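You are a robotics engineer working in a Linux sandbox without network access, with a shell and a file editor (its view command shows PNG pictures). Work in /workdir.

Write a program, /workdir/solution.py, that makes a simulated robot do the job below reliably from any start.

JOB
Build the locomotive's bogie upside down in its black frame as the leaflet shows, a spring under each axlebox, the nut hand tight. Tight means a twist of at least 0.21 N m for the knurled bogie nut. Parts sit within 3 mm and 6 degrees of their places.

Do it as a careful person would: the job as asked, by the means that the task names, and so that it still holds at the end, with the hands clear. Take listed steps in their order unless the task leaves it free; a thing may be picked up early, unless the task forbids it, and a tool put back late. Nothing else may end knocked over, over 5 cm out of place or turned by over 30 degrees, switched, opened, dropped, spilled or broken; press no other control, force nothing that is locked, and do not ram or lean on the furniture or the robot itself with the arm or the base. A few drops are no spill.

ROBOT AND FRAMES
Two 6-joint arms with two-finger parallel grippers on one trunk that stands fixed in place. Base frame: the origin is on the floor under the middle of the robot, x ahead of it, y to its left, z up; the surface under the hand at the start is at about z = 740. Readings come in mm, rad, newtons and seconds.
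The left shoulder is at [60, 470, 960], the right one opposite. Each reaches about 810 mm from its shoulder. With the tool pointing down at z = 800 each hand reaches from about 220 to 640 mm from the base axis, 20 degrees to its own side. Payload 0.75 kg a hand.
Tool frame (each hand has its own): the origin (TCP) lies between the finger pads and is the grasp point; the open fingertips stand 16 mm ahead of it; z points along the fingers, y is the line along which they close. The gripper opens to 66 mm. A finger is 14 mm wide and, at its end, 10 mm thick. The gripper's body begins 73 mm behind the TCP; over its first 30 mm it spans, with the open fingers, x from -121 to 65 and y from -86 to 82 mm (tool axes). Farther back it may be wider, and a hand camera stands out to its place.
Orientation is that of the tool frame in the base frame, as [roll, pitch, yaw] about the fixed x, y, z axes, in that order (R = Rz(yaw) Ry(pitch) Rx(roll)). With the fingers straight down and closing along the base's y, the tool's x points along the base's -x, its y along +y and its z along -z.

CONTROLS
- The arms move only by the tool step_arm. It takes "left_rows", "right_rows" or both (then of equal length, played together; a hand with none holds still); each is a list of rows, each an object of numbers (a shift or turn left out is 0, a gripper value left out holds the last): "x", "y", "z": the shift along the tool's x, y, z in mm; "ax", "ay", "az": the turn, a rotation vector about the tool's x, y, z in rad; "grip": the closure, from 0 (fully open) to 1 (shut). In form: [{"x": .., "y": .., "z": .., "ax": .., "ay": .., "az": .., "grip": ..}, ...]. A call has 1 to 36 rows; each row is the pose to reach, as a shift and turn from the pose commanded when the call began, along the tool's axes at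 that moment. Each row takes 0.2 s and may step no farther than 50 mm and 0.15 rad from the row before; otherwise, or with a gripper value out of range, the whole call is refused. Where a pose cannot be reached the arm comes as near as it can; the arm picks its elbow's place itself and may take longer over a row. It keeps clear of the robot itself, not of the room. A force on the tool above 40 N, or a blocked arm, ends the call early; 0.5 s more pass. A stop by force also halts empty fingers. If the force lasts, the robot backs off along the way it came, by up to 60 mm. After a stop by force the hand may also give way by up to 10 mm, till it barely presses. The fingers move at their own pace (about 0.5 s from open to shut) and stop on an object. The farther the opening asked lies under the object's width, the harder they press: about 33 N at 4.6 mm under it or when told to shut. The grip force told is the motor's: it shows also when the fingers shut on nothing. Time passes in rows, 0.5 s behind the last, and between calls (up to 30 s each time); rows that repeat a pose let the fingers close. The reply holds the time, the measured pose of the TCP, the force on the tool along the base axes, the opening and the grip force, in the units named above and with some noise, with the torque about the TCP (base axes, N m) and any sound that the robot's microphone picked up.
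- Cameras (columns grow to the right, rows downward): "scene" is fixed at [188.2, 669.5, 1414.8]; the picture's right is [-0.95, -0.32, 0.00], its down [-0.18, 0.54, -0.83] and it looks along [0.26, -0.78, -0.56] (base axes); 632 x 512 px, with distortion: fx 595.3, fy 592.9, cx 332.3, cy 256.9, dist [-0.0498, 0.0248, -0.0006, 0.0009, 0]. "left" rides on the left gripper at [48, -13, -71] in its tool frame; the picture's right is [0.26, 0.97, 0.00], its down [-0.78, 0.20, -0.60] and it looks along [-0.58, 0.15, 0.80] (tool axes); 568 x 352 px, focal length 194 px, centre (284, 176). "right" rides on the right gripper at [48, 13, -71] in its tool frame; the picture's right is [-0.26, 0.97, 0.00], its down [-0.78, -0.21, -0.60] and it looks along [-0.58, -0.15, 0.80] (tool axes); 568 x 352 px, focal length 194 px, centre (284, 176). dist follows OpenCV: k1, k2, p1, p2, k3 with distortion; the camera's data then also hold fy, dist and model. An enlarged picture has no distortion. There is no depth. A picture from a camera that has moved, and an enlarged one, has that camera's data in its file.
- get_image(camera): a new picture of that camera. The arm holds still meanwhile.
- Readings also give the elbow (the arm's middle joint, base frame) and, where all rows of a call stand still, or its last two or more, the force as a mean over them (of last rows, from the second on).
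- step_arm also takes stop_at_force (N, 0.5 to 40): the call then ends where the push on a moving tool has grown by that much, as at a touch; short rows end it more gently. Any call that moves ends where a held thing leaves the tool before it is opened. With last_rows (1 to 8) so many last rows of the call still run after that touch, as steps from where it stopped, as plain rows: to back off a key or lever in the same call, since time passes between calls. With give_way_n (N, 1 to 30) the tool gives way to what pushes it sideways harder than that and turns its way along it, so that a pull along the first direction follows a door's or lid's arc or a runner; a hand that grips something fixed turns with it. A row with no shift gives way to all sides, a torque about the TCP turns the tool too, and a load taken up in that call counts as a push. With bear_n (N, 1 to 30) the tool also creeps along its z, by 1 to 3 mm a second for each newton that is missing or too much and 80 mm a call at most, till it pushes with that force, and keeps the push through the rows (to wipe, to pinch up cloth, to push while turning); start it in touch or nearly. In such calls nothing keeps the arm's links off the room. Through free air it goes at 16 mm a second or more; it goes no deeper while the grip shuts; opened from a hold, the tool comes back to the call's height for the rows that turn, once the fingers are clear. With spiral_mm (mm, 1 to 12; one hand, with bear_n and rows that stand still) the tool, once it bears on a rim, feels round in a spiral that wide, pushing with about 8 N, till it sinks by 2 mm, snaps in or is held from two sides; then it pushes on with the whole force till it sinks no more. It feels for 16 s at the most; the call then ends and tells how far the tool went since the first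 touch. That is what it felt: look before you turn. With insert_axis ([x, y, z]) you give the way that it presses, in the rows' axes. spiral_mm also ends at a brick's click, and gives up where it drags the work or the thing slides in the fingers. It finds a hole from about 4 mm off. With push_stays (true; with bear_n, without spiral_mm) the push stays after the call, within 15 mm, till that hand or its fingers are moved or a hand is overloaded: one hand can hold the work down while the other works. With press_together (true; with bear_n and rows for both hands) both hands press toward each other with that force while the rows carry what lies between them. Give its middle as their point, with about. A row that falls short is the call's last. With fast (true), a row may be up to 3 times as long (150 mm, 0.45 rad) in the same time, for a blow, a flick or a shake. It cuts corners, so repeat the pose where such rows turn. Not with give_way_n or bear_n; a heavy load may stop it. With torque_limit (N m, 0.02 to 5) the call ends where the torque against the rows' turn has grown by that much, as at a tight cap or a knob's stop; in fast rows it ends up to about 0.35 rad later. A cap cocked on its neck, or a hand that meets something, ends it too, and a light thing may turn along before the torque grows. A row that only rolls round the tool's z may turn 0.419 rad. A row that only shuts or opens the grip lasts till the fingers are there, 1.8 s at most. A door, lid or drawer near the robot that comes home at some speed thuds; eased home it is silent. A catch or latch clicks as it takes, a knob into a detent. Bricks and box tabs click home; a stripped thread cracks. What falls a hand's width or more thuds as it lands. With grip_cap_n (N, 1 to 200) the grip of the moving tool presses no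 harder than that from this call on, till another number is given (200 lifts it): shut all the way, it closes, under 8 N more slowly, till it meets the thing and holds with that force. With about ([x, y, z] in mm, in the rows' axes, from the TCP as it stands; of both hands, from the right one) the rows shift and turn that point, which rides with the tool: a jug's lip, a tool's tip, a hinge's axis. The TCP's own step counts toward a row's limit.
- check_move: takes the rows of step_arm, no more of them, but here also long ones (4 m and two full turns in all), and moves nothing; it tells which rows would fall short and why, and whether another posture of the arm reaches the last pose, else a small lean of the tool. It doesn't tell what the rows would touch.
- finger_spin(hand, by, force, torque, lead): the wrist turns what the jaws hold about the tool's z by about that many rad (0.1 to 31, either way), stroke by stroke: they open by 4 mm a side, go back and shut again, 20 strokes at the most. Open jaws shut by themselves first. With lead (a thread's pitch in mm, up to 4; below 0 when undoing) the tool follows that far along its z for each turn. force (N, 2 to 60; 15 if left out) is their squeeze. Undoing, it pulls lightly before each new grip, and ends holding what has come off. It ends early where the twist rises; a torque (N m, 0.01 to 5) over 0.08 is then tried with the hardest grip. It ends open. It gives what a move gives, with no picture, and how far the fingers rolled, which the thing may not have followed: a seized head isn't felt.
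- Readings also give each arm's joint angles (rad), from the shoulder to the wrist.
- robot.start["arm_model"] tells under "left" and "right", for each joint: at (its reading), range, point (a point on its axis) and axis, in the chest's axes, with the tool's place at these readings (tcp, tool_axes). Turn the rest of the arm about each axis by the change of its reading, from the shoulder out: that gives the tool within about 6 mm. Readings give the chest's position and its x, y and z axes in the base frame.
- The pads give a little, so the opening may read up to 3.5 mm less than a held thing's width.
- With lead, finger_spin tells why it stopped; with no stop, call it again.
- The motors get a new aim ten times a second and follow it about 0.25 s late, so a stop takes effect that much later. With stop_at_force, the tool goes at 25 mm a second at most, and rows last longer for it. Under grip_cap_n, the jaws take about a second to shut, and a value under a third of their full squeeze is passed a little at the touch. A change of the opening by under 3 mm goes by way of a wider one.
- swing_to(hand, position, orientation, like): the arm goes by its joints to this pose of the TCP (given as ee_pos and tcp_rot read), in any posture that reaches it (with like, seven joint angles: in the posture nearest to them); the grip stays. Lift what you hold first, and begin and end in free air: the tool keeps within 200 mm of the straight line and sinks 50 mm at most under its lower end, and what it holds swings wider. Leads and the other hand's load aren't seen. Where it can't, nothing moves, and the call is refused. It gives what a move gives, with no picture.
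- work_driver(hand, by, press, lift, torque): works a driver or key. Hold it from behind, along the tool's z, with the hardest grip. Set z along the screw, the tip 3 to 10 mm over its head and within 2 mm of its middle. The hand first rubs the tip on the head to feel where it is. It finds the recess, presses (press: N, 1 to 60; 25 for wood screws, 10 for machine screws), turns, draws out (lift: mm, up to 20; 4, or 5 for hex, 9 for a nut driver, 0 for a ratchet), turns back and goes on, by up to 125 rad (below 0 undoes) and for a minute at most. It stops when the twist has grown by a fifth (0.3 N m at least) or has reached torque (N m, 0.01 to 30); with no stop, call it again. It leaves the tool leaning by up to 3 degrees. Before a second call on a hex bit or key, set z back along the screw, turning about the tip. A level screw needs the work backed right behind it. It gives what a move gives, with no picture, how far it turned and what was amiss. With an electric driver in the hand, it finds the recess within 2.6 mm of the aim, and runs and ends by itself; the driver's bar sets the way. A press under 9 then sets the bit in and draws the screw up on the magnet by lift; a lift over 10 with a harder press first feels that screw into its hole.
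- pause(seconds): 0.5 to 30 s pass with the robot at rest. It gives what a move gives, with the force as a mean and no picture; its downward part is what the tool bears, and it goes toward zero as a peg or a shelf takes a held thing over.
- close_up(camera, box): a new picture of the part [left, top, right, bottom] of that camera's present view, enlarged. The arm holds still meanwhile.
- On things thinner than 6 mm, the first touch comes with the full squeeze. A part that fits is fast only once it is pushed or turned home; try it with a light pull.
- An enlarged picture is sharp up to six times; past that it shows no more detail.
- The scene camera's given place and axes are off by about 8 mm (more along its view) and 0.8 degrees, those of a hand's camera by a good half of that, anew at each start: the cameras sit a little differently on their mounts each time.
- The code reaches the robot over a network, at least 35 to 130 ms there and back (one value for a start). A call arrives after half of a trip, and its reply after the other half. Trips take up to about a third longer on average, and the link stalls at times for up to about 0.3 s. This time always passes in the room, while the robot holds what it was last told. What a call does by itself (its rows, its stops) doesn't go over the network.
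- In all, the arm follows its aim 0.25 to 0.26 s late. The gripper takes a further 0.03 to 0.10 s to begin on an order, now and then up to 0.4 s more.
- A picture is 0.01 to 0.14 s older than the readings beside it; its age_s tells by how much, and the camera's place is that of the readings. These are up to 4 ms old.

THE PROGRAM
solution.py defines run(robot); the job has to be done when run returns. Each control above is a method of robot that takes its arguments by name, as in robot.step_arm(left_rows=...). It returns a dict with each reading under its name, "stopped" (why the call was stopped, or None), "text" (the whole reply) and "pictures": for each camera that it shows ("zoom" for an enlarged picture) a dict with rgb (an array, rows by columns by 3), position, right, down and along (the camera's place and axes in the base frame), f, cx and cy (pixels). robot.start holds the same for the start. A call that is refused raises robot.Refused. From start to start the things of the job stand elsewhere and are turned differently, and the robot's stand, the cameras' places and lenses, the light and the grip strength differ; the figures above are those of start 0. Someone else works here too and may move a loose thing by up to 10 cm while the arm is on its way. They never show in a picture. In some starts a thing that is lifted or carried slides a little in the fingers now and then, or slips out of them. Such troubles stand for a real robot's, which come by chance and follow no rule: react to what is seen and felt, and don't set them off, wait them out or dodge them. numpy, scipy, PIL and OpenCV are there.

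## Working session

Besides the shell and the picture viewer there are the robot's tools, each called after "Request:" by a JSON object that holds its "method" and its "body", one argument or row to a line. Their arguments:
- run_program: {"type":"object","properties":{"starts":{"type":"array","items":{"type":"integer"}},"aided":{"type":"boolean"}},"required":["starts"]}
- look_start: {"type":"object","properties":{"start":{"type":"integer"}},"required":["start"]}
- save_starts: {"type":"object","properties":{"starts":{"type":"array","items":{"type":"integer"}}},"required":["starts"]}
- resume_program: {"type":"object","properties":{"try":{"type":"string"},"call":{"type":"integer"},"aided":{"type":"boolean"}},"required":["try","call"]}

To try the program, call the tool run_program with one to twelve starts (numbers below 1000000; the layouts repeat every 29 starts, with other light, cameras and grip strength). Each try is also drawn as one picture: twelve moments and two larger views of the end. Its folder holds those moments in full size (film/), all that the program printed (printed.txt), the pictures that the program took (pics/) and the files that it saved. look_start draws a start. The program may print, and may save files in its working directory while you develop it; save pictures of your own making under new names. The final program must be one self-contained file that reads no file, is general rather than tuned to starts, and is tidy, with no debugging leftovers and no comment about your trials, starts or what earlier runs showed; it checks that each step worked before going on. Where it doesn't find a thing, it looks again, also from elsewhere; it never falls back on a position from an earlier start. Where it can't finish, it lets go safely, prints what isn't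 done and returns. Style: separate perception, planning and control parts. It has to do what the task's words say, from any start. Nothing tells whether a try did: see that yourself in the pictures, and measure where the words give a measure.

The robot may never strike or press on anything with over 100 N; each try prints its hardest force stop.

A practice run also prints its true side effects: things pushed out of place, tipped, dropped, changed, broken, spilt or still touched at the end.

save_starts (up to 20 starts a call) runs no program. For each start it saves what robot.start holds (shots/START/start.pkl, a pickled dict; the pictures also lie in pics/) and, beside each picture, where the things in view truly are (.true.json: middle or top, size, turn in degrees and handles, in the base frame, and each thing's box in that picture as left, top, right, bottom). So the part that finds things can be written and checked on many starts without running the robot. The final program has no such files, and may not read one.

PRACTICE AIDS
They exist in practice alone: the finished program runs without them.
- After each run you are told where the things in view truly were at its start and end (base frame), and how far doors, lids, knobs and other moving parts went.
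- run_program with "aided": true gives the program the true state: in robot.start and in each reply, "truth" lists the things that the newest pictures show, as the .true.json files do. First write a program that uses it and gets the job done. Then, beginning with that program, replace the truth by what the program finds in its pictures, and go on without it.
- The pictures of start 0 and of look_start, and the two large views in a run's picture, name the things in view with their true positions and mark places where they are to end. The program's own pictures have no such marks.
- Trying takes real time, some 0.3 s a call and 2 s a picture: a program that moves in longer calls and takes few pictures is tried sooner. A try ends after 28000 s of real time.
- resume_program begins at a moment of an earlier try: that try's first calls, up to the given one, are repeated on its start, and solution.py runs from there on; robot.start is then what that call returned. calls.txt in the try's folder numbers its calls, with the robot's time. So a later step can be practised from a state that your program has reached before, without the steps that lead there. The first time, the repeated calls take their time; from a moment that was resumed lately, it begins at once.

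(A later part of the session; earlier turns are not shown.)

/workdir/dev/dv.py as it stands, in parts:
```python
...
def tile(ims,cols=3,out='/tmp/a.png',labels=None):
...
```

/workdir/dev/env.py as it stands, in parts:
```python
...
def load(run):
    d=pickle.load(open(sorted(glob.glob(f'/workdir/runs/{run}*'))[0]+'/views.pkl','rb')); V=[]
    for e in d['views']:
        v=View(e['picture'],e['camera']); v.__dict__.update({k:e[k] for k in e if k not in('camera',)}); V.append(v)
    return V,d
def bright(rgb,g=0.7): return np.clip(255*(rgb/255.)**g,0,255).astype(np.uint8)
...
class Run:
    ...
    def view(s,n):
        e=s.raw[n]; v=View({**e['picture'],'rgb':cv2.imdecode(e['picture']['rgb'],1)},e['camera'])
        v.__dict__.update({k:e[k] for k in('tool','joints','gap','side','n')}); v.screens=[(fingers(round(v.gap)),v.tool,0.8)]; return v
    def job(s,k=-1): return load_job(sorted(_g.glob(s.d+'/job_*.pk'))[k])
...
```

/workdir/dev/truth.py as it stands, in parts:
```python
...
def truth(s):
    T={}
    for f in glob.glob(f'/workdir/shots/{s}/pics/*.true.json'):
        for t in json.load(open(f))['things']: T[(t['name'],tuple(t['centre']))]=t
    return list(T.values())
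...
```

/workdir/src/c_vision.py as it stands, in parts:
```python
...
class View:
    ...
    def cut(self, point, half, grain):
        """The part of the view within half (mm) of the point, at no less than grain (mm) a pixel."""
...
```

```bash
cd /workdir && cat src/f_task.py
```

```text
# ======================================================================================
# Planning: how to take a part, and where to put it
# ======================================================================================

def contacts(a, b, across=(0 * EX,)):
    return np.vstack([np.linspace(a, b, 11) + shift for shift in across])


def holds_of(kind):
    """The ways to pinch the kind: middle, closing axis, width, where the pads touch it (from the
    middle), the share of that to be covered, the depths in the hand to try, and a cost."""
    end_ring = circle(1.0, 12)
    if kind is SPRING:
        return [(0 * EZ, EY, 11.7, contacts(-6.5 * EZ, 6.5 * EZ), 0.6, (10, 11.5, 13, 14, 15), 0),
                (0 * EZ, EZ, 14.0, 5 * end_ring, 0.6, (10, 12, 14), 0.3)]
    if kind is AXLEBOX:
        upright = (-10 * EZ, 10 * EZ)
        return [(0 * EZ, EY, 18.6, contacts(*upright, (-5 * EX, 0 * EX, 5 * EX)), 0.5, (8, 11, 14, 17), 0),
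                (0 * EZ, EX, 30.0, contacts(*upright, (-8 * EY, 8 * EY)), 0.25, (7, 10, 13, 16), 0.3)] + [
                (0 * EZ, side * EZ, 22.0, contacts(-8 * EY, 8 * EY, (-7 * EX, 7 * EX)), 0.3, (9, 12), 1.5) for side in (1, -1)]
    if kind is WASHER:
        return [(0 * EZ, EY, 22.6, contacts(-1.5 * EZ, 1.5 * EZ), 0.9, (11, 12.3, 13.6, 14.6), 0)]
    if kind is NUT:
        return [(3 * EZ, EY, 27.8, contacts(-5.5 * EZ, 5.5 * EZ), 0.85, (5, 8, 10, 12, 14), 0)] + [
            (0 * EZ, side * EZ, 18.0, 7 * end_ring, 0.5, (6, 9, 12), 0.3) for side in (1, -1)]
    if kind is WHEEL_SET:
        return [(z * EZ, EY, 13.0, contacts(-4 * EZ, 4 * EZ), 0.6, (6,), 0.06 * abs(z)) for z in (0, 7)] + [
            (vec(31, 0, 47.5), side * EZ, 11.0, contacts(-4 * EX, 4 * EX), 0.6, (2,), 3.0) for side in (1, -1)]
    if kind is KEEP_PLATE:
        return [(y * EY, EX, 44.0, contacts(-3.5 * EZ, 3.5 * EZ), 0.9, (8, 10.5, 13), 0.04 * abs(y)) for y in (0, 8, -8)] + [
            (vec(x, 30, -2.3), side * EY, 12.0, contacts(-4 * EX, 4 * EX), 0.6, (9, 12), 1 + 0.02 * abs(x))
            for x in (-45, -35, 35, 45) for side in (1, -1)]
    return [(30 * EY + 42 * EZ + x * EX, side * EY, 11.8, contacts(-4 * EZ, 4 * EZ), 0.6, (4,), 0)
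            for x in (-20, 20) for side in (1, -1)]


@functools.lru_cache(maxsize=None)
def grasps_of(kind):
    """All grasps of the kind: the tool's poses in the part's axes, the widths and the costs."""
    tools, widths, costs = [], [], []
    for middle, closing, width, touched, wanted, depths, cost in holds_of(kind):
        first = unit(np.cross(closing, EX if abs(closing[0]) < 0.5 else EY))
        for angle in np.radians(np.arange(0, 360, 7.5)):
            along = turn(angle * closing) @ first
            axes = np.c_[np.cross(closing, along), closing, along]
            for aside, depth in itertools.product((0, 2.5, -2.5) if kind in SMALL else (0,), depths):
                x, _, z = (touched @ axes + (aside, 0, depth)).T
                covered = np.clip(np.minimum(7 - np.abs(x), TIP - z) / 4, 0, 1).mean() / wanted
                if covered > 0.2:
                    tools.append(pose(middle - axes @ (aside, 0, depth), axes))
                    widths.append(width)
                    costs.append(cost + 0.06 * abs(aside) + 0.01 * depth + 3 * max(0.0, 1 - covered) ** 2)
    tools = (kind.twins[:, None] @ np.array(tools)).reshape(-1, 4, 4)
    distinct = np.unique(tools[:, :3].reshape(-1, 12).round(2) + 0.0, axis=0, return_index=True)[1]
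    return tools[distinct], np.take(widths, distinct, mode="wrap"), np.take(costs, distinct, mode="wrap")


def squared(kind, place):
    """The same pose, a round part being spun so that its y axis lies level."""
    if len(kind.twins) == len(TWOFOLD):
        return place
    axis = place[:3, 2]
    level = unit(np.cross(axis, EZ if abs(axis[2]) < 0.999 else EX))
    return pose(place[:3, 3], np.c_[np.cross(level, axis), level, axis])


def aligned(kind, place, like):
    """The same pose, as the twin that is turned least from the other pose."""
    twins = place @ kind.twins
    place = twins[np.einsum("nij,ij->n", twins[:, :3, :3], like[:3, :3]).argmax()]
    if len(kind.twins) == len(TWOFOLD):
        return place
    return pose(place[:3, 3], swing(like[:3, 2], place[:3, 2]) @ like[:3, :3])


def stances(kind, rest):
    """The part's orientations in that rest, but for turns about the vertical."""
    turned = pose(rotation=kind.lying(kind.rests[rest][0], 0)) @ kind.twins
    return turned[np.unique(turned[:, 2, :3].round(3) + 0.0, axis=0, return_index=True)[1]]


def lean_of(tools):
    return np.arccos(np.clip(-tools[..., 2, 2], -1, 1))


def posture_cost(chain, tools, weight=0.0):
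    """Prefers an upright hand, joints clear of their limits and an elbow that is well bent."""
    q = chain.joints(tools)
    slack = np.minimum(q - JOINT_LOW, JOINT_HIGH - q).min(-1)
    wrist = tools[..., :2, 3] - HAND * tools[..., :2, 2]
    possible = (slack > 0.02) & (np.linalg.norm(wrist, axis=-1) > 235) & (wrist[..., 0] > 190)
    cost = 1.5 * lean_of(tools) ** 2 + 3 * np.maximum(0.15 - slack, 0) + 0.02 * np.abs(q[..., 5]) + 0.15 * q[..., 3] ** 2
    cost += (0.4 + 0.1 * weight) * (np.maximum(false_force(q, weight) - 23, 0) / 6) ** 2
    excess = overload(q, weight) + 0.1
    return np.where(possible, cost + (excess > 0) * (0.8 + 0.5 * excess), np.inf)


def crowding(clearance):
    return np.where(clearance > 1.0, 6 / np.maximum(clearance, 1.0) ** 2 - 6 / FAR ** 2, np.inf)


def cheapest(costs, count):
    """The indices of the lowest finite costs."""
    order = np.argsort(costs)[:count]
    return order[np.isfinite(costs[order])]


class Seat:
    """A place in the frame: a part's pose there, and how far above it the part first meets the frame
    (clear) and first has to be in line (entry), and is let go (drop)."""

    def __init__(self, kind, position, clear, entry, drop=0.0):
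        self.kind, self.position, self.clear, self.entry, self.drop = kind, vec(*position), clear, entry, drop
        self.yaws = {WHEEL_SET: (90, 270), WASHER: range(0, 360, 45), NUT: range(0, 360, 45)}.get(kind, (0, 180))
        self.pose = pose(position, kind.lying(kind.rests[0][0], rad(self.yaws[0])))
        self.part = None


def seats_in_order():
    return ([Seat(SPRING, (x, y, 21), 38, 7) for x, y in SLOTS] + [Seat(AXLEBOX, (x, y, 39), 24, 24) for x, y in SLOTS]
            + [Seat(WHEEL_SET, (x, 0, 43.6), 48, 12) for x in (60, -60)]
            + [Seat(KEEP_PLATE, (0, 0, 56), 31, 26), Seat(WASHER, (0, 0, 62), 18, 18, 4.5), Seat(NUT, (0, 0, 73), 14, 14, 7)])


class Move:
    """One pick and place: the tool's pose in the part's axes, and the part's pose where it is let go."""

    def __init__(self, arm, part, start, grasp, width, openings, goal, seat, cost):
        self.arm, self.part, self.start, self.grasp, self.width = arm, part, start, grasp, width
        self.opening, self.release = openings
        self.goal, self.seat, self.cost = goal, seat, cost

    @property
    def pick(self):
        return self.start @ self.grasp


APPROACH, MOST_LEAN = 18.0, rad(53)


def hover_over(kind, tools):
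    return raised(backed(tools, APPROACH), 24 if kind in SMALL else 50)


class Planner:
    """Chooses arm, grasp and placing for the parts, with a stop on the way where one move won't do."""

    STOP_COST, GOOD_COST = 1.2, 2.2

    def __init__(self, stock, left, right):
        self.stock, self.left, self.right = stock, left, right

    def picks(self, arm, part, start, room):
        """The grasps that the arm reaches above the ground, with their widths and first costs."""
        grasps, widths, costs = grasps_of(part.kind)
        down = grasps[:, :3, 2] @ start[2, :3] < -math.cos(MOST_LEAN)
        grasps, widths, costs = grasps[down], widths[down], costs[down]
        height = room.height(start @ grasps, widths + 8)
        costs = costs + posture_cost(arm.chain, start @ grasps, part.kind.weight) + 0.2 * np.maximum(3 - height, 0)
        for failed in part.failed_picks:
            costs = costs + 1.5 * (np.einsum("nij,ij->n", (start @ grasps)[:, :3, :3], failed[:3, :3]) > 2.9)
        keep = np.isfinite(costs) & (height > 0.4)
        return grasps[keep], widths[keep], costs[keep]

    def taking(self, arm, kind, tools, widths, room, others):
        """The cost of what stands near each pick, and the opening that leaves most room."""
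        openings = np.minimum(widths[:, None] + 2 * vec(7, 4, 2.3), OPENING)
        clear = np.array([room.clearance(tools, gaps, FINGER_SKIN) for gaps in openings.T])
        opening = openings[np.arange(len(tools)), (clear + 0.05 * openings.T).argmax(0)]
        clear, hover = clear.max(0), hover_over(kind, tools)
        good = np.flatnonzero(clear > 1.0)
        if len(good):
            way = [(room, tools, opening, BODY_SKIN), (room, backed(tools, APPROACH / 2), opening, FINGER_SKIN),
                   (room, backed(tools, APPROACH), opening, slice(None)), (others, raised(tools, 12), widths, FINGER_SKIN)]
            clear[good] = np.min([clear[good]] + [space.clearance(poses[good], gaps[good], skin) for space, poses, gaps, skin in way], 0)
        reached = arm.chain.slack(np.array([hover, raised(tools, 25)])).min(0) > -0.08
        return np.where(reached, crowding(clear), np.inf), opening

    def leaving(self, arm, tools, widths, room, rise):
        """The cost of what stands near each placing, and the opening to let go with."""
        openings = np.minimum(widths[:, None] + 2 * vec(4.5, 2.5), OPENING)
        clear = np.array([room.clearance(tools, gaps, FINGER_SKIN) for gaps in openings.T])
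        choice = (clear[0] < np.minimum(clear[1], 3.0)).astype(int)
        clear = clear[choice, np.arange(len(tools))]
        good = np.flatnonzero(clear > 1.0)
        if len(good):
            clear[good] = np.min([clear[good]] + [room.clearance(tools[good], widths[good])], 0)
        reached = arm.chain.slack(raised(tools, rise)) > 0
        return np.where(reached, crowding(clear) + 0.3 * choice, np.inf), openings[np.arange(len(tools)), choice]

    def settings(self, kind, grasps, widths, rest, seat):
        """The ways to set the grasped part down about the origin: the grasp's index, the part's pose, a cost."""
        ways = stances(kind, rest)
        index, way = np.nonzero(lean_of(ways @ grasps[:, None]) < MOST_LEAN + rad(20))
        places, costs = ways[way], np.zeros(len(index))
        if not len(index):
            return index, places, costs
        if kind.rests[rest][1] == 0:
            closing = (places @ grasps[index])[:, :2, 1]
            places[:, :3, :3] = Rotation.from_euler("z", np.arctan2(*closing.T)[:, None]).as_matrix() @ places[:, :3, :3]
        tools = places @ grasps[index]
        if seat:
            keep = lean_of(tools) < rad(40)
            if kind is NUT:
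                keep = (lean_of(tools) < rad(1)) & (np.linalg.norm(tools[:, :2, 3], axis=1) < 0.5)
            return index[keep], raised(places[keep], seat.drop), 2 * lean_of(tools[keep]) ** 2
        steep = np.flatnonzero((lean_of(tools) > rad(25)) & (np.abs(tools[:, 2, 1]) < 0.05) & (kind in SMALL))
        hinges = unit(np.cross(tools[steep, :3, 2], -EZ))
        for tilt in (rad(10), rad(20)) if len(steep) else ():
            tipped = places[steep]
            tipped[:, :3, :3] = Rotation.from_rotvec(tilt * hinges).as_matrix() @ tipped[:, :3, :3]
            index, places = np.r_[index, index[steep]], np.concatenate([places, tipped])
            costs = np.r_[costs, np.full(len(steep), 12 * tilt ** 2)]
        places = raised(places, -(places[:, 2, :3] @ kind.shape.vertices.T).min(1))
        tools = places @ grasps[index]
        lowest = (hand_points(tools, widths[index] + 9, OUTERMOST)[..., 2] - 2 * SKIN_ROOM[OUTERMOST]).min(1)
        drop = np.maximum(1.0 - lowest, 0)
        keep = (drop < 5) & (lean_of(tools) < MOST_LEAN)
        return index[keep], raised(places, drop)[keep], (costs + 0.4 * drop)[keep]

    def best_move(self, arm, part, start, rest, sites, site_costs, seat=None, held=None, ignoring=None):
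        """The cheapest move of the part from the start onto one of the sites (level poses), or None.

        Reach is reckoned for all pairs of grasp and site; the room around them only for the most
        promising ones. With held (a move under way), the grasp is given.
        """
        kind, start = part.kind, squared(part.kind, start)
        others = self.stock.room(part, ignoring)
        room = others.with_body(kind.shape, start)
        grasps, widths, costs = (held.grasp[None], vec(held.width), vec(0)) if held else self.picks(arm, part, start, room)
        index, places, extra = self.settings(kind, grasps, widths, rest, seat)
        if not len(index) or not len(sites):
            return None
        _, samples, alike = np.unique((places @ grasps[index])[:, :3].reshape(-1, 12).round(1) + 0.0, True, True, axis=0)
        tools, alike = sites @ (places @ grasps[index])[samples, None], alike.ravel()
        placing = posture_cost(arm.chain, tools, kind.weight) + site_costs
        if seat:
            placing += 8 * np.maximum(overload(arm.chain.joints(tools), kind.weight) + 0.1, 0)
        rise = seat.clear + 8 - seat.drop if seat else 25
        opening, release = np.full(len(grasps), held.opening if held else np.nan), np.full(placing.shape, np.nan)
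        for effort in itertools.count():
            picking, unseen = costs[index] + extra, np.isnan(opening[index])
            hoped, checked = picking + placing.min(1)[alike], np.where(np.isnan(release), np.inf, placing)
            known = np.where(unseen, np.inf, picking + checked.min(1)[alike])
            if known.min() <= hoped.min() + 0.05 * effort or effort > 40:
                break
            if unseen[hoped.argmin()]:
                batch = np.unique(index[cheapest(np.where(unseen, hoped, np.inf), 60 + 12 * effort)])
                more, opening[batch] = self.taking(arm, kind, start @ grasps[batch], widths[batch], room, others)
                costs[batch] += more
            else:
                lead = np.full(len(samples), np.inf)
                np.minimum.at(lead, alike[~unseen], picking[~unseen])
                batch = cheapest(np.where(np.isnan(release), lead[:, None] + placing, np.inf).ravel(), 60 + 12 * effort)
                batch = np.unravel_index(batch, placing.shape)
                more, release[batch] = self.leaving(arm, tools[batch], widths[index[samples[batch[0]]]], others, rise)
                placing[batch] += more
        row = known.argmin()
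        if np.isinf(known[row]):
            return None
        chosen, site = index[row], checked[alike[row]].argmin()
        return Move(arm, part, start, grasps[chosen], widths[chosen], (opening[chosen], release[alike[row], site]),
                    sites[site] @ places[row], seat, known[row] - 0.8 * site_costs[site])

    def into_frame(self, part, start, seat, **options):
        sites = np.array([self.stock.frame.pose @ pose(seat.position, rot_z(rad(yaw))) for yaw in seat.yaws])
        return self.best_move(self.right, part, start, 0, sites, np.zeros(len(sites)), seat, **options)

    def free_sites(self, arm, part, rest, away_from=None):
        """Bare level places where the arm may leave the part for the right hand, and their costs."""
        kind, room, spots = part.kind, self.stock.room(part), GRID[4::8, 4::8].reshape(-1, 2)
        reach = {a: np.linalg.norm(spots - a.chain.shoulder[:2], axis=1) for a in (arm, self.right)}
        costs = (np.maximum(reach[self.right] - 555, 0) / 50) ** 2 + (np.maximum(reach[arm] - 570, 0) / 90) ** 2
        costs += np.linalg.norm(spots - part.middle[:2], axis=1) / 500 + 30 / (at(room.ground.room, spots) + 1)
        costs += np.maximum(330 - np.minimum(np.linalg.norm(spots, axis=1), reach[self.right]), 0) / 40
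        costs += 5 * np.maximum(1 - np.linalg.norm(spots - self.stock.frame.middle[:2], axis=1) / (150 + kind.shape.radius), 0)
        if away_from is not None:
            costs += 8 * (np.linalg.norm(spots - away_from[:2], axis=1) < 100 + kind.shape.radius)
        usable = (costs < 12) & (at(room.free, spots) > 14)
        spots, costs = np.c_[spots[usable], room.ground.level(spots[usable])], costs[usable]
        outline = apply(stances(kind, rest)[0], skin_of(kind.shape.low, kind.shape.high, 14))
        turns = np.array([rot_z(rad(yaw)) for yaw in range(0, 360, 15)])
        free = at(room.free, spots[:, None, None] + outline @ turns.transpose(0, 2, 1)).min(2)
        costs = costs[:, None] + np.where(free > 7, 12 / np.maximum(free, 1), np.inf)
        sites, site_costs = [], []
        while len(sites) < 110 and np.isfinite(costs).any():
            best = costs.min(1).argmin()
            for yaw in np.flatnonzero(np.isfinite(costs[best])):
                sites.append(pose(spots[best], turns[yaw]))
                site_costs.append(costs[best, yaw])
            costs[np.linalg.norm(spots - spots[best], axis=1) < 45] = np.inf
        return np.array(sites), np.array(site_costs)

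    def onto_table(self, part, start, rest, ignoring=None, away_from=None):
        """For each arm that can, its best move of the part to a free place, where it is to lie in that rest."""
        for arm in (self.right, self.left):
            if norm(start[:2, 3] - arm.chain.shoulder[:2]) < 790:
                move = self.best_move(arm, part, start, rest, *self.free_sites(arm, part, rest, away_from), ignoring=ignoring)
                if move:
                    yield move

    def plan(self, part, seat, start=None, stops=2, ignoring=None):
        """The first move of the cheapest way into the seat with so many stops at most, and that way's cost."""
        start = part.pose if start is None else start
        best = self.into_frame(part, start, seat, ignoring=ignoring)
        best, cost = (best, best.cost) if best else (None, np.inf)
        lies = part.kind.rest_of(start)[0]
        rests = [(0, 0)] * (stops > 0) + [(rest, 1) for rest in {lies, 1 if lies else 0} if stops > 1]
        for rest, more_stops in rests:
            if cost > self.GOOD_COST + 7 * more_stops:
                for move in self.onto_table(part, start, rest, ignoring):
                    if move.cost + self.STOP_COST < cost:
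                        onward = self.plan(part, seat, levelled(part.kind, move.goal), more_stops, ignoring)[1]
                        if move.cost + self.STOP_COST + onward < cost:
                            best, cost = move, move.cost + self.STOP_COST + onward
        return best, cost

    def unblocking(self, part, seat):
        """A move that takes away a thing that keeps the hand from the part, or None."""
        near = [other for other in self.stock.loose() if other is not part and norm(other.middle - part.middle) < 200]
        for other in sorted(near, key=lambda other: norm(other.middle - part.middle) - other.kind.shape.radius)[:4]:
            if self.plan(part, seat, ignoring=other)[0]:
                moves = list(self.onto_table(other, other.pose, other.kind.rest_of(other.pose)[0], away_from=part.middle))
                if moves:
                    return min(moves, key=lambda move: move.cost)
        return None

    def adapt(self, move):
        """Keep the move's grasp for the part as now seen; tells whether that is still a good one."""
        part = move.part
        start = aligned(part.kind, part.pose, move.start)
        change, move.start = difference(start, move.start), start
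        if norm(change[:3]) > 25 or norm(change[3:]) > rad(25):
            return False
        others = self.stock.room(part)
        room, pick, widths = others.with_body(part.kind.shape, start), move.pick[None], vec(move.width)
        cost, opening = self.taking(move.arm, part.kind, pick, widths, room, others)
        move.opening, height = opening[0], room.height(pick, opening)[0]
        log("  adapt", change * np.r_[1, 1, 1, 57, 57, 57], cost, height)  # DEV
        return np.isfinite(cost[0]) and height > -0.5 and move.arm.chain.slack(move.pick) > 0

    def setting_aside(self, held):
        """A move that puts what the hand holds on a free place, or None."""
        part = held.part
        for rest in range(len(part.kind.rests)):
            move = self.best_move(held.arm, part, held.start, rest, *self.free_sites(held.arm, part, rest), held=held)
            if move:
                return move
        return None
```

```bash
cd /workdir && cat src/i_job.py
```

```text
# ======================================================================================
# Control: the job
# ======================================================================================

STROKE = 2.6
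SEATED = {SPRING: 0.4, AXLEBOX: 0.42, WHEEL_SET: 0.45, KEEP_PLATE: 0.55, WASHER: 0.6, NUT: 0.6}
FEELING_ROUND = [(0, 0), (0, 0), (1.5, 0), (-1.5, 0), (0, 1.5), (0, -1.5)]


class Job(Bench):
    """Builds the bogie step by step, looking before and after each."""

    def __init__(self, robot):
        super().__init__(robot)
        self.seats, self.planner = seats_in_order(), None

    def build(self):
        self.get_to_know()
        self.planner = Planner(self.stock, self.left, self.right)
        self.assemble()

    def assemble(self):
        for seat in self.seats:
            checkpoint(self)  # DEV
            self.fill(seat)

    def fill(self, seat):
        for _ in range(12):
            if seat.part:
                return
            try:
                self.work_on(seat)
            except Trouble as trouble:
                log("TROUBLE", trouble)  # DEV
                checkpoint(self, "trouble")  # DEV
                self.recover()
        if not seat.part:
            raise Trouble(f"the {seat.kind.name} could not be fitted")

    def work_on(self, seat):
        """Make one move that brings a part to the seat or nearer to it."""
        move = self.choose(seat)
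        if seat.kind not in STATE.setdefault("neg", []) and move.seat:  # DEV
            STATE["neg"].append(seat.kind); ghost = Part(seat.kind, Fit(self.stock.frame.pose @ seat.pose, 0, 0))  # DEV
            self.right.open_to(45); self.face([self.right], ghost.middle, 150 if ghost.kind in SMALL else 200); self.sight_frame(self.right)  # DEV
            ghost.pose = self.stock.frame.pose @ seat.pose; view = self.right.look(ghost.box); fit = self.stock.fit_seated(ghost, view); note_fit(view, ghost.kind, fit)  # DEV
            log("  EMPTY", ghost.kind.name, fit.score, fit.count, difference(fit.pose, ghost.pose) * np.r_[1, 1, 1, 57, 57, 57])  # DEV
        if self.pick_up(move):
            if move.seat:
                self.insert(move)
            else:
                self.put_down(move)

    def choose(self, seat):
        stock = self.stock
        if FRAME in stock.missing() or not any(part.kind is seat.kind for part in stock.loose()):
            self.search(lambda: {FRAME, seat.kind} & set(stock.missing()), None)
        if FRAME in stock.missing():
            raise Trouble("the frame was not found")
        parts = sorted((part for part in stock.loose() if part.kind is seat.kind),
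                       key=lambda part: norm(part.middle - self.right.chain.shoulder) + 100 * len(part.failed_picks))
        for way in (lambda part: self.planner.plan(part, seat)[0], lambda part: self.planner.unblocking(part, seat)):
            for part in parts:
                move = way(part)
                if move:
                    log("PLAN", move.part.kind.name, move.arm.side, "seat" if move.seat else "table", move.start[:3, 3], move.goal[:3, 3], "cost %.2f" % move.cost, "lean", np.degrees(lean_of(np.array([move.pick, move.goal @ move.grasp]))), move.width, move.opening, move.release, inverse(move.grasp)[:3, 3], "t", move.arm.reply["time_s"], "cpu", cpu())  # DEV
                    return move
        raise Trouble(f"no {seat.kind.name} can be reached")

    # ---- taking ----

    def lose(self, part):
        """Forget the part's place, and search for it from there."""
        log("LOST", part.kind.name, part.middle)  # DEV
        self.stock.parts.remove(part)
        self.search(lambda: part.kind in self.stock.missing(), part.middle)

    def sight(self, arm, part):
        """Look at the part from where the hand is; tells whether it is there."""
        view = arm.look(part.surroundings)
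        fit = self.stock.refit(part, view)
        log("  sight", fit.score, fit.flat, fit.pose[:3, 3], fit.pose[:3, 3] - part.middle, truth_near(part, self))  # DEV
        note_fit(view, part.kind, fit)  # DEV
        seen = fit.score > SURE[part.kind] - 0.07
        if seen:
            part.pose = fit.pose
        return seen

    def pick_up(self, move):
        """Take the part as planned; tells whether that could be done."""
        arm, part, kind = move.arm, move.part, move.part.kind
        arm.open_to(min(OPENING, move.opening + 12))
        self.travel(arm, arm.chain.within_reach(hover_over(kind, move.pick)))
        if not self.sight(arm, part):
            if not (self.face([arm], part.middle, 170, without=part) and self.sight(arm, part)):
                self.lose(part)
                return False
            self.travel(arm, arm.chain.within_reach(hover_over(kind, move.pick)))
        if not self.planner.adapt(move):
            return False
        arm.open_to(move.opening)
        arm.follow([arm.chain.within_reach(tool) for tool in
                    line(arm.tool, backed(move.pick, APPROACH)) + line(backed(move.pick, APPROACH), backed(move.pick, 9))])
        above = arm.ease(move.pick[:3, 3], aside=0.9, stride=5.0)
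        arm.open_to(0)
        log("  grip", above, arm.gap, move.width, difference(arm.tool, move.pick) * np.r_[1, 1, 1, 57, 57, 57])  # DEV
        if not arm.holds(move.width):
            part.failed_picks.append(move.pick)
            arm.open_to(move.opening)
            arm.go_straight(backed(arm.tool, APPROACH))
            return False
        off = inverse(move.start) @ arm.tool
        move.grasp = shifted(move.grasp, (off[:3, 3] - move.grasp[:3, 3]) @ move.grasp[:3, [0, 2]] @ move.grasp[:3, [0, 2]].T)
        self.move = move
        arm.bear(kind.weight)
        if kind in LARGE:
            arm.heave(10)
        else:
            arm.go_straight(raised(arm.tool, 12), 40)
        return True

    def check_hold(self, move):
        """Look at the part in the hand and note how it is held."""
        arm, part = move.arm, move.part
        self.feel_hold(move)
        view = arm.look(part.box)
        fit = fit_held(part.kind, view, move.grasp)
        log("  held", fit.score, fit.count, difference(inverse(view.tool) @ fit.pose, inverse(move.grasp)) * np.r_[1, 1, 1, 57, 57, 57], truth_held(part, self, view, fit))  # DEV
        note_fit(view, part.kind, fit)  # DEV
        if fit.score > 0.4:
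            part.pose, move.grasp = fit.pose, inverse(fit.pose) @ view.tool
        return view

    def let_go(self, move):
        arm = move.arm
        arm.bear(0.0)
        move.part.pose, self.move = arm.tool @ inverse(move.grasp), None
        arm.open_to(move.release)

    def put_down(self, move):
        arm, part = move.arm, move.part
        self.travel(arm, raised(move.goal @ move.grasp, 25))
        self.check_hold(move)
        goal = move.goal @ move.grasp
        goal = raised(goal, max(0.0, 0.8 - self.stock.room().height(goal[None], move.release)[0]))
        arm.go_straight(raised(goal, 9))
        arm.ease(goal[:3, 3], aside=3.0, above=0.7, stride=4.5)
        self.let_go(move)
        part.pose, part.failed_picks = levelled(part.kind, part.pose), []
        part.pose = raised(part.pose, -self.stock.ground.float_of(*part.body))
        arm.go_straight(raised(backed(arm.tool, 10), 14), 50)

    # ---- fitting ----

    def sight_frame(self, arm, *zoomed):
        """Look at the frame from where the hand is; tells whether it is there."""
        view = arm.look()
        fit = self.stock.refit_frame([view, *zoomed])
        log("  frame", fit.score, fit.count, difference(fit.pose, self.stock.frame.pose) * np.r_[1, 1, 1, 57, 57, 57], "z", fit.pose[2, 3])  # DEV
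        note_fit(view, FRAME, fit)  # DEV
        seen = fit.score > SURE[FRAME] - 0.12 and fit.count > 120
        if seen:
            self.stock.move_frame(fit.pose)
        return seen

    def find_frame(self, arm):
        """Look for the frame from higher up, and then from other sides."""
        stock, eyes = self.stock, []
        self.travel(arm, arm.chain.within_reach(raised(arm.tool, TABLE + 240 - arm.tool[2, 3])))
        for _ in range(4):
            view = arm.look()
            fit = stock.refit_frame([view])
            if fit.score < SURE[FRAME]:
                fit = stock.hunt_frame(view)
            log("  hunt", fit.score, fit.count, difference(fit.pose, stock.frame.pose) * np.r_[1, 1, 1, 57, 57, 57])  # DEV
            note_fit(view, FRAME, fit)  # DEV
            if fit.score > SURE[FRAME] and fit.count > 300:
                return stock.move_frame(fit.pose)
            eyes.append(view.eye)
            self.face([arm], stock.frame.middle, 330, shunned=eyes)
        raise Trouble("the frame was not found")

    def reach_frame(self, move):
        """Bring the part high over its seat; if the frame has moved much, plan the placing anew."""
        arm, stock, before = move.arm, self.stock, self.stock.frame.pose
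        in_frame = inverse(before) @ move.goal
        self.travel(arm, arm.chain.within_reach(raised(move.goal @ move.grasp, move.seat.clear + 34 - move.seat.drop)))
        if not self.sight_frame(arm):
            self.find_frame(arm)
        if norm(difference(stock.frame.pose, before) * (1, 1, 1, 100, 100, 100)) > 15:
            anew = self.planner.into_frame(move.part, move.start, move.seat, held=move)
            if not anew:
                raise Trouble(f"the {move.part.kind.name} needs another grasp")
            in_frame, move.release = inverse(stock.frame.pose) @ anew.goal, anew.release
        return raised(in_frame, -move.seat.drop)

    def line_up(self, move, in_frame):
        """Hold the part over its seat, by the pictures; returns the tool's pose with the part seated."""
        arm, seat = move.arm, move.seat
        for _ in range(5):
            hover = arm.chain.within_reach(raised(self.stock.frame.pose @ in_frame @ move.grasp, seat.clear + 9))
            if norm(difference(hover, arm.tool)[:2]) > 12:
                self.travel(arm, hover)
            else:
                arm.go_straight(hover)
            if not self.sight_frame(arm, self.check_hold(move)):
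                self.find_frame(arm)
                continue
            goal = self.stock.frame.pose @ in_frame @ move.grasp
            off = difference(raised(goal, seat.clear + 9), arm.tool)
            if norm(off[:3]) < 4.5 and norm(off[3:]) < rad(1.8):
                return goal
        raise Trouble(f"the {move.part.kind.name} could not be lined up")

    def lower(self, arm, goal, seat):
        """Take the part down to its seat; tells whether nothing barred the way."""
        point = goal[:3, 3]
        if arm.tool[2, 3] - point[2] > seat.entry + 16:
            arm.go_straight(raised(goal, seat.entry + 11), 40)
        arm.ease(point + (seat.entry + 3) * EZ, aside=0.5, above=1.5)
        height = max(seat.entry - 5.5, seat.drop)
        if arm.ease(point + height * EZ, aside=2.0, above=1.2, stride=4.5) > 2.5:
            return False
        while height > seat.drop + 8:
            height -= 7
            arm.go_straight(raised(goal, height), GENTLE, trust=0.2)
            if arm.tool[2, 3] - point[2] > height + 4.5:
                return False
        return arm.ease(point + (seat.drop + 0.3) * EZ, aside=2.5, stride=4.5) < 2.8

    def insert(self, move):
        arm, part, seat = move.arm, move.part, move.seat
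        in_frame = self.reach_frame(move)
        for x, y in FEELING_ROUND:
            goal = shifted(self.line_up(move, in_frame), self.stock.frame.pose[:3, :3] @ (x, y, 0))
            if self.lower(arm, goal, seat):
                break
            log("  BARRED", arm.tool[2, 3] - goal[2, 3])  # DEV
            arm.go_straight(raised(arm.tool, goal[2, 3] + seat.clear + 9 - arm.tool[2, 3]), 40)
        else:
            raise Trouble(f"the {part.kind.name} does not go in")
        if part.kind is NUT:
            checkpoint(self, "nut")  # DEV
            self.screw_on(move)
        self.let_go(move)
        arm.go_straight(raised(arm.tool, seat.clear + 12), 50)
        self.inspect(arm, part, seat)

    def inspect(self, arm, part, seat):
        """Look, from three sides if need be, whether the part sits in its seat; if not, it stays loose."""
        stock, eyes, fits = self.stock, [], []
        arm.open_to(45)
        for _ in range(3):
            part.pose = stock.frame.pose @ seat.pose
            self.face([arm], part.middle, 150 if part.kind in SMALL else 200, without=part, shunned=eyes)
            if not self.sight_frame(arm):
                self.find_frame(arm)
                continue
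            part.pose = stock.frame.pose @ seat.pose
            view = arm.look(part.box)
            fit = stock.fit_seated(part, view)
            off = difference(fit.pose, part.pose)
            log("  SEATED", part.kind.name, fit.score, fit.count, off * np.r_[1, 1, 1, 57, 57, 57], truth_near(part, self))  # DEV
            note_fit(view, part.kind, fit)  # DEV
            if fit.score > SEATED[part.kind] and norm(off[:2]) < 3 and abs(off[2]) < 3.5 and norm(off[3:]) < rad(6 if part.kind in SMALL else 3.5):
                seat.part, part.seat = part, seat
                return
            eyes.append(view.eye)
            fits.append(fit)
        log("  UNSEATED")  # DEV
        best = max(fits, key=lambda fit: fit.score, default=None)
        if best and best.score > SEATED[part.kind]:
            part.pose = best.pose
        else:
            self.lose(part)

    def grip_anew(self, move):
        """Open, turn the wrist back, and close on the nut where it now is."""
        arm, nut = move.arm, move.part
        self.feel_hold(move)
        arm.open_to(max(move.release, move.width + 7))
        arm.roll(-STROKE - arm.read[5])
        fit = self.stock.fit_seated(nut, arm.look(nut.box))
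        log("  nut", fit.score, fit.pose[:3, 3] - nut.middle, apply(inverse(self.stock.frame.pose), fit.pose[:3, 3]), truth_near(nut, self))  # DEV
        middle = fit.pose[:3, 3] if fit.score > SEATED[NUT] else nut.middle
        arm.ease(middle + norm(move.grasp[:3, 3]) * EZ, aside=0.6, above=1.2)
        arm.open_to(0)

    def screw_on(self, move):
        """Run the nut down with strokes of the wrist, till it has twice withstood a slow, hard twist."""
        arm, stops = move.arm, 0
        twist = float(np.clip(0.0135 * arm.reply[arm.side + "_grip_force"], 0.24, 0.33))
        move.grasp = pose(move.grasp[2, 3] * EZ, move.grasp[:3, :3])
        for _ in range(24):
            try:
                if stops:
                    arm.roll(1.05, 0.03, torque_limit=twist)
                else:
                    arm.roll(STROKE - arm.read[5], 0.25, torque_limit=0.18)
                stops = 0
            except Stopped as stop:
                stops = stops + 1 if "torque" in str(stop) else 0
            log("  stroke", stops, twist, arm.read[5], arm.reply[arm.side + "_torque"])  # DEV
            if stops == 3:
                return
            self.grip_anew(move)
        raise Trouble("the nut does not get tight")

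    # ---- when things go wrong ----

    def recover(self):
        """Get the hand free after trouble: put down what it holds, or search for what it has lost."""
        move = self.move
        if move and move.arm.holds(move.width):
            move.arm.go_straight(raised(move.arm.tool, 25), 40)
            aside = self.planner.setting_aside(move)
            if aside:
                self.move = aside
                return self.put_down(aside)
        self.move = None
        for arm in (self.left, self.right):
            if arm.tool[2, 3] < TABLE + 150:
                arm.open_to(arm.gap + 8)
                arm.go_straight(raised(backed(arm.tool, 10), 20), 50)
        if move:
            move.part.pose = move.arm.tool @ inverse(move.grasp)
            self.lose(move.part)


def run(robot):
    job = Job(robot)
    try:
        if job.planner: job.assemble(); raise Trouble("(resumed to the end)")  # DEV
        job.build()
    except Trouble as trouble:
        print("Not done:", trouble)
        log("END", trouble)  # DEV
        return  # DEV
    for arm in (job.right, job.left):
        job.park(arm)
```

```bash
cd /workdir && cat dev/dv.py | head -60; cat dev/e_spring.py | head -50; cat > /tmp/s1.py <<'EOF'
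exec(open('/workdir/dev/env.py').read())
for s in (0,2,4,8,11,12,14,5,9):
    R=Run('047_%d'%s); T,L=pickle.load(open(R.d+'/truth.pk','rb'))
    print(s,len(R.raw),len(R.fits),[(n,np.round(t['p']),t['tilt']) for n,t in L])
    print('   springs',[(tuple(np.round(t['p']).astype(int)),t['tilt']) for t in T if t['name']=='bogie spring'])
EOF
python3 /tmp/s1.py
```

```text
import pickle, sys, glob, os
from scipy.spatial import cKDTree
np.set_printoptions(precision=2, suppress=True, linewidth=200)
def cam_of(p): return pose(p['position'], Rotation.from_matrix(np.array([p['right'],p['down'],p['along']]).T).as_matrix())
def tool_of(l,h): return pose(l[h+'_ee_pos'], Rotation.from_euler('xyz',l[h+'_tcp_rot']).as_matrix())
def draw(view, items, scale=1, gain=1.0):
    im=cv2.resize(np.clip(255*(view.rgb/255.)**gain,0,255).astype(np.uint8),None,fx=scale,fy=scale,interpolation=cv2.INTER_CUBIC)
    for shape,place in items:
        _,px,n=view.edges_of(shape,place)
        for u,v in (px+0.5)*scale-0.5: cv2.circle(im,(int(round(u*8)),int(round(v*8))),6,(0,255,0),-1,cv2.LINE_AA,3)
    return im
def tile(ims,cols=3,out='/tmp/a.png',labels=None):
    h=max(i.shape[0] for i in ims); w=max(i.shape[1] for i in ims)
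    W=np.zeros((h*((len(ims)+cols-1)//cols),w*min(cols,len(ims)),3),np.uint8)
    for k,i in enumerate(ims):
        i=np.ascontiguousarray(i)
        if i.ndim==2: i=np.dstack([i]*3)
        if labels: cv2.putText(i,str(labels[k]),(3,14),0,0.45,(255,255,0),1)
        W[(k//cols)*h:(k//cols)*h+i.shape[0],(k%cols)*w:(k%cols)*w+i.shape[1]]=i
    cv2.imwrite(out,W[:,:,::-1])
def groups(run):
    L=pickle.load(open(glob.glob(f'/workdir/runs/{run}*')[0]+'/log.pkl','rb')); G=[]
    for i,(t,r,l,c) in enumerate(L):
        for k,p in r['pictures'].items():
            if G and G[-1]['l'] is not None and np.allclose(G[-1]['pics'][0]['position'],p['position'],atol=0.35) and G[-1]['l']['time_s']==l['time_s']: G[-1]['pics'].append(p)
            else: G.append(dict(tag=t,l=l,pics=[p],i=i,hand=k,cmd=c))
    return G
def fit_dims(make, P, free, obs, iters=6, prior=None, reach=(6,4,3,3,3,2,2,2), verbose=True, damp=1.0):
    """obs: list of [views, pose]; refines poses in place and returns dims"""
    P=dict(P); prior=spread(20,0.2) if prior is None else prior
    for it in range(iters):
        S=make(**P); SS=[make(**{**P,k:P[k]+0.05}) for k in free]
        n=len(free); H=np.zeros((n+6*len(obs),)*2); g=np.zeros(len(H)); sc=[]
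        for j,o in enumerate(obs):
            f=fit_edges(S,o[1],o[0],prior,reaches=(reach[it],)*2); o[1]=f.pose; sc.append(f.score)
            for v in o[0]:
                pts,px,nr=v.edges_of(S,o[1])
                if len(pts)<5: continue
                off,w=v.nearest_edges(px,nr,reach[it]); rate=v.pixel_rates(pts,nr)
                back=inverse(o[1]); loc=apply(back,pts); eye=apply(back,v.eye)
                p0,t0=S.outline(eye); t=t0[cKDTree(p0).query(loc)[1]]
                J=np.zeros((len(pts),len(H)))
                feat=lambda p,t: np.c_[p,3*t*t,3*t*np.roll(t,1,1)]
                for k,S2 in enumerate(SS):
                    p2,t2=S2.outline(eye); idx=cKDTree(feat(p2,t2)).query(feat(loc,t))[1]; d=p2[idx]-loc
                    d-=t*(d*t).sum(1,keepdims=True); d[np.linalg.norm(d,axis=1)>0.15]=0
                    J[:,k]=(rate*(d@o[1][:3,:3].T)).sum(1)/0.05
                J[:,n+6*j:n+6*j+6]=np.c_[rate,np.cross(pts-o[1][:3,3],rate)]
                w=w/(1+(off/(0.5*reach[it]))**2)**2
                H+=(J*w[:,None]).T@J; g+=(J*w[:,None]).T@off
            H[n+6*j:n+6*j+6,n+6*j:n+6*j+6]+=prior
        H[:n,:n]+=np.eye(n)*damp
        d=np.linalg.solve(H,g)
        for k,key in enumerate(free): P[key]+=d[k]
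        for j,o in enumerate(obs): o[1]=nudged(o[1],d[n+6*j:n+6*j+6])
    sd=np.sqrt(np.diag(np.linalg.inv(H)))
    if verbose: print('scores',np.array(sc)); print(', '.join('%s=%.2f(%.2f)'%(k,P[k],sd[i]) for i,k in enumerate(free)))
    return P
def run(robot):
    job = resumed(robot)
    job.get_to_know()
    st = job.stock
    job.planner = Planner(st, job.left, job.right)
    checkpoint(job)
    M = st.ground.board @ inverse(flat_pose(*STATE["board"][:2], 0))
    T = [dict(t, p=apply(M, t["centre"])) for t in STATE["all"].values()]
    seen = []
    for t in T:
        if t["name"] == "bogie spring" and t["tilt"] > 45:
            eyes = []
            for d in (170, 170, 170, 330, 330):
                arm = job.face(job.arms_for(t["p"]), t["p"], d, shunned=eyes)
                if arm:
                    v = arm.look(t["p"] + corners((-25, -25, 0), (25, 25, 0))); eyes.append(v.eye); seen.append((v.n, t))
    pickle.dump((T, seen), open("truth.pk", "wb"))
    for t in T:
        if t["name"] in NAMES:
            d = [(norm(p.middle[:2] - t["p"][:2]), p.score) for p in st.parts if p.kind.name == NAMES[t["name"]]]
            if not d or min(d)[0] > 4: print("off", t["name"], t["centre"], t["tilt"], d and np.round(min(d), 2))
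0 106 48 [(97, array([282.,  37., 746.]), 90), (98, array([282.,  37., 746.]), 90), (99, array([282.,  37., 746.]), 90), (100, array([282.,  37., 746.]), 90), (101, array([282.,  37., 746.]), 90), (102, array([282.,  70., 746.]), 90), (103, array([282.,  70., 746.]), 90), (104, array([282.,  70., 746.]), 90), (105, array([282.,  70., 746.]), 90), (106, array([282.,  70., 746.]), 90)]
   springs [((np.int64(356), np.int64(24), np.int64(757)), 0), ((np.int64(282), np.int64(37), np.int64(746)), 90), ((np.int64(384), np.int64(115), np.int64(757)), 0), ((np.int64(282), np.int64(70), np.int64(746)), 90)]
2 57 22 [(53, array([348., 199., 746.]), 90), (54, array([348., 199., 746.]), 90), (55, array([348., 199., 746.]), 90), (56, array([348., 199., 746.]), 90), (57, array([348., 199., 746.]), 90)]
   springs [((np.int64(348), np.int64(-9), np.int64(747)), 0), ((np.int64(344), np.int64(114), np.int64(747)), 0), ((np.int64(348), np.int64(199), np.int64(746)), 90), ((np.int64(329), np.int64(-105), np.int64(747)), 0)]
4 68 32 [(64, array([ 478., -143.,  746.]), 90), (65, array([ 478., -143.,  746.]), 90), (66, array([ 478., -143.,  746.]), 90), (67, array([ 478., -143.,  746.]), 90), (68, array([ 478., -143.,  746.]), 90)]
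   springs [((np.int64(522), np.int64(37), np.int64(757)), 0), ((np.int64(478), np.int64(-143), np.int64(746)), 90), ((np.int64(591), np.int64(141), np.int64(747)), 0), ((np.int64(538), np.int64(-109), np.int64(757)), 0)]
8 81 40 [(77, array([376., 240., 746.]), 90), (78, array([376., 240., 746.]), 90), (79, array([376., 240., 746.]), 90), (80, array([376., 240., 746.]), 90), (81, array([376., 240., 746.]), 90)]
   springs [((np.int64(376), np.int64(240), np.int64(746)), 90), ((np.int64(341), np.int64(273), np.int64(747)), 0), ((np.int64(599), np.int64(-132), np.int64(757)), 0), ((np.int64(503), np.int64(-149), np.int64(747)), 0)]
11 64 27 [(60, array([ 347., -111.,  746.]), 90), (61, array([ 347., -111.,  746.]), 90), (62, array([ 347., -111.,  746.]), 90), (63, array([ 347., -111.,  746.]), 90), (64, array([ 347., -111.,  746.]), 90)]
   springs [((np.int64(454), np.int64(17), np.int64(757)), 0), ((np.int64(338), np.int64(263), np.int64(747)), 0), ((np.int64(347), np.int64(-111), np.int64(746)), 90), ((np.int64(377), np.int64(39), np.int64(757)), 0)]
12 95 42 [(91, array([ 585., -111.,  746.]), 90), (92, array([ 585., -111.,  746.]), 90), (93, array([ 585., -111.,  746.]), 90), (94, array([ 585., -111.,  746.]), 90), (95, array([ 585., -111.,  746.]), 90)]
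   springs [((np.int64(274), np.int64(105), np.int64(747)), 0), ((np.int64(386), np.int64(71), np.int64(757)), 0), ((np.int64(368), np.int64(-126), np.int64(757)), 0), ((np.int64(585), np.int64(-111), np.int64(746)), 90)]
14 75 30 [(66, array([350., 138., 746.]), 90), (67, array([350., 138., 746.]), 90), (68, array([350., 138., 746.]), 90), (69, array([350., 138., 746.]), 90), (70, array([350., 138., 746.]), 90), (71, array([637.,  84., 746.]), 90), (72, array([637.,  84., 746.]), 90), (73, array([637.,  84., 746.]), 90), (74, array([637.,  84., 746.]), 90), (75, array([637.,  84., 746.]), 90)]
   springs [((np.int64(350), np.int64(138), np.int64(746)), 90), ((np.int64(395), np.int64(112), np.int64(757)), 0), ((np.int64(568), np.int64(232), np.int64(747)), 0), ((np.int64(637), np.int64(84), np.int64(746)), 90)]
5 44 15 []
   springs [((np.int64(376), np.int64(34), np.int64(757)), 0), ((np.int64(276), np.int64(-272), np.int64(747)), 0), ((np.int64(369), np.int64(100), np.int64(757)), 0), ((np.int64(393), np.int64(-214), np.int64(757)), 0)]
9 51 20 []
   springs [((np.int64(506), np.int64(125), np.int64(757)), 0), ((np.int64(393), np.int64(-92), np.int64(747)), 0), ((np.int64(380), np.int64(-192), np.int64(747)), 0), ((np.int64(495), np.int64(-224), np.int64(747)), 0)]
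```

```bash
cd /workdir && cat > /tmp/s2.py <<'EOF'
exec(open('/workdir/dev/env.py').read())
ims=[];lab=[];D=[]
for s in (0,2,4,8,11,12,14):
    R=Run('047_%d'%s); T,L=pickle.load(open(R.d+'/truth.pk','rb')); job=R.job()
    for i,(n,t) in enumerate(L):
        v=R.view(n)
        if i%5 in (0,2,3):
            c=v.cut(t['p'],18,0.01); im=cv2.resize(bright(c.rgb),(170,170)); ims.append(im); lab.append('%d/%d'%(s,n))
tile(ims,9,labels=lab)
EOF
python3 /tmp/s2.py
```

```text
(no output)
```

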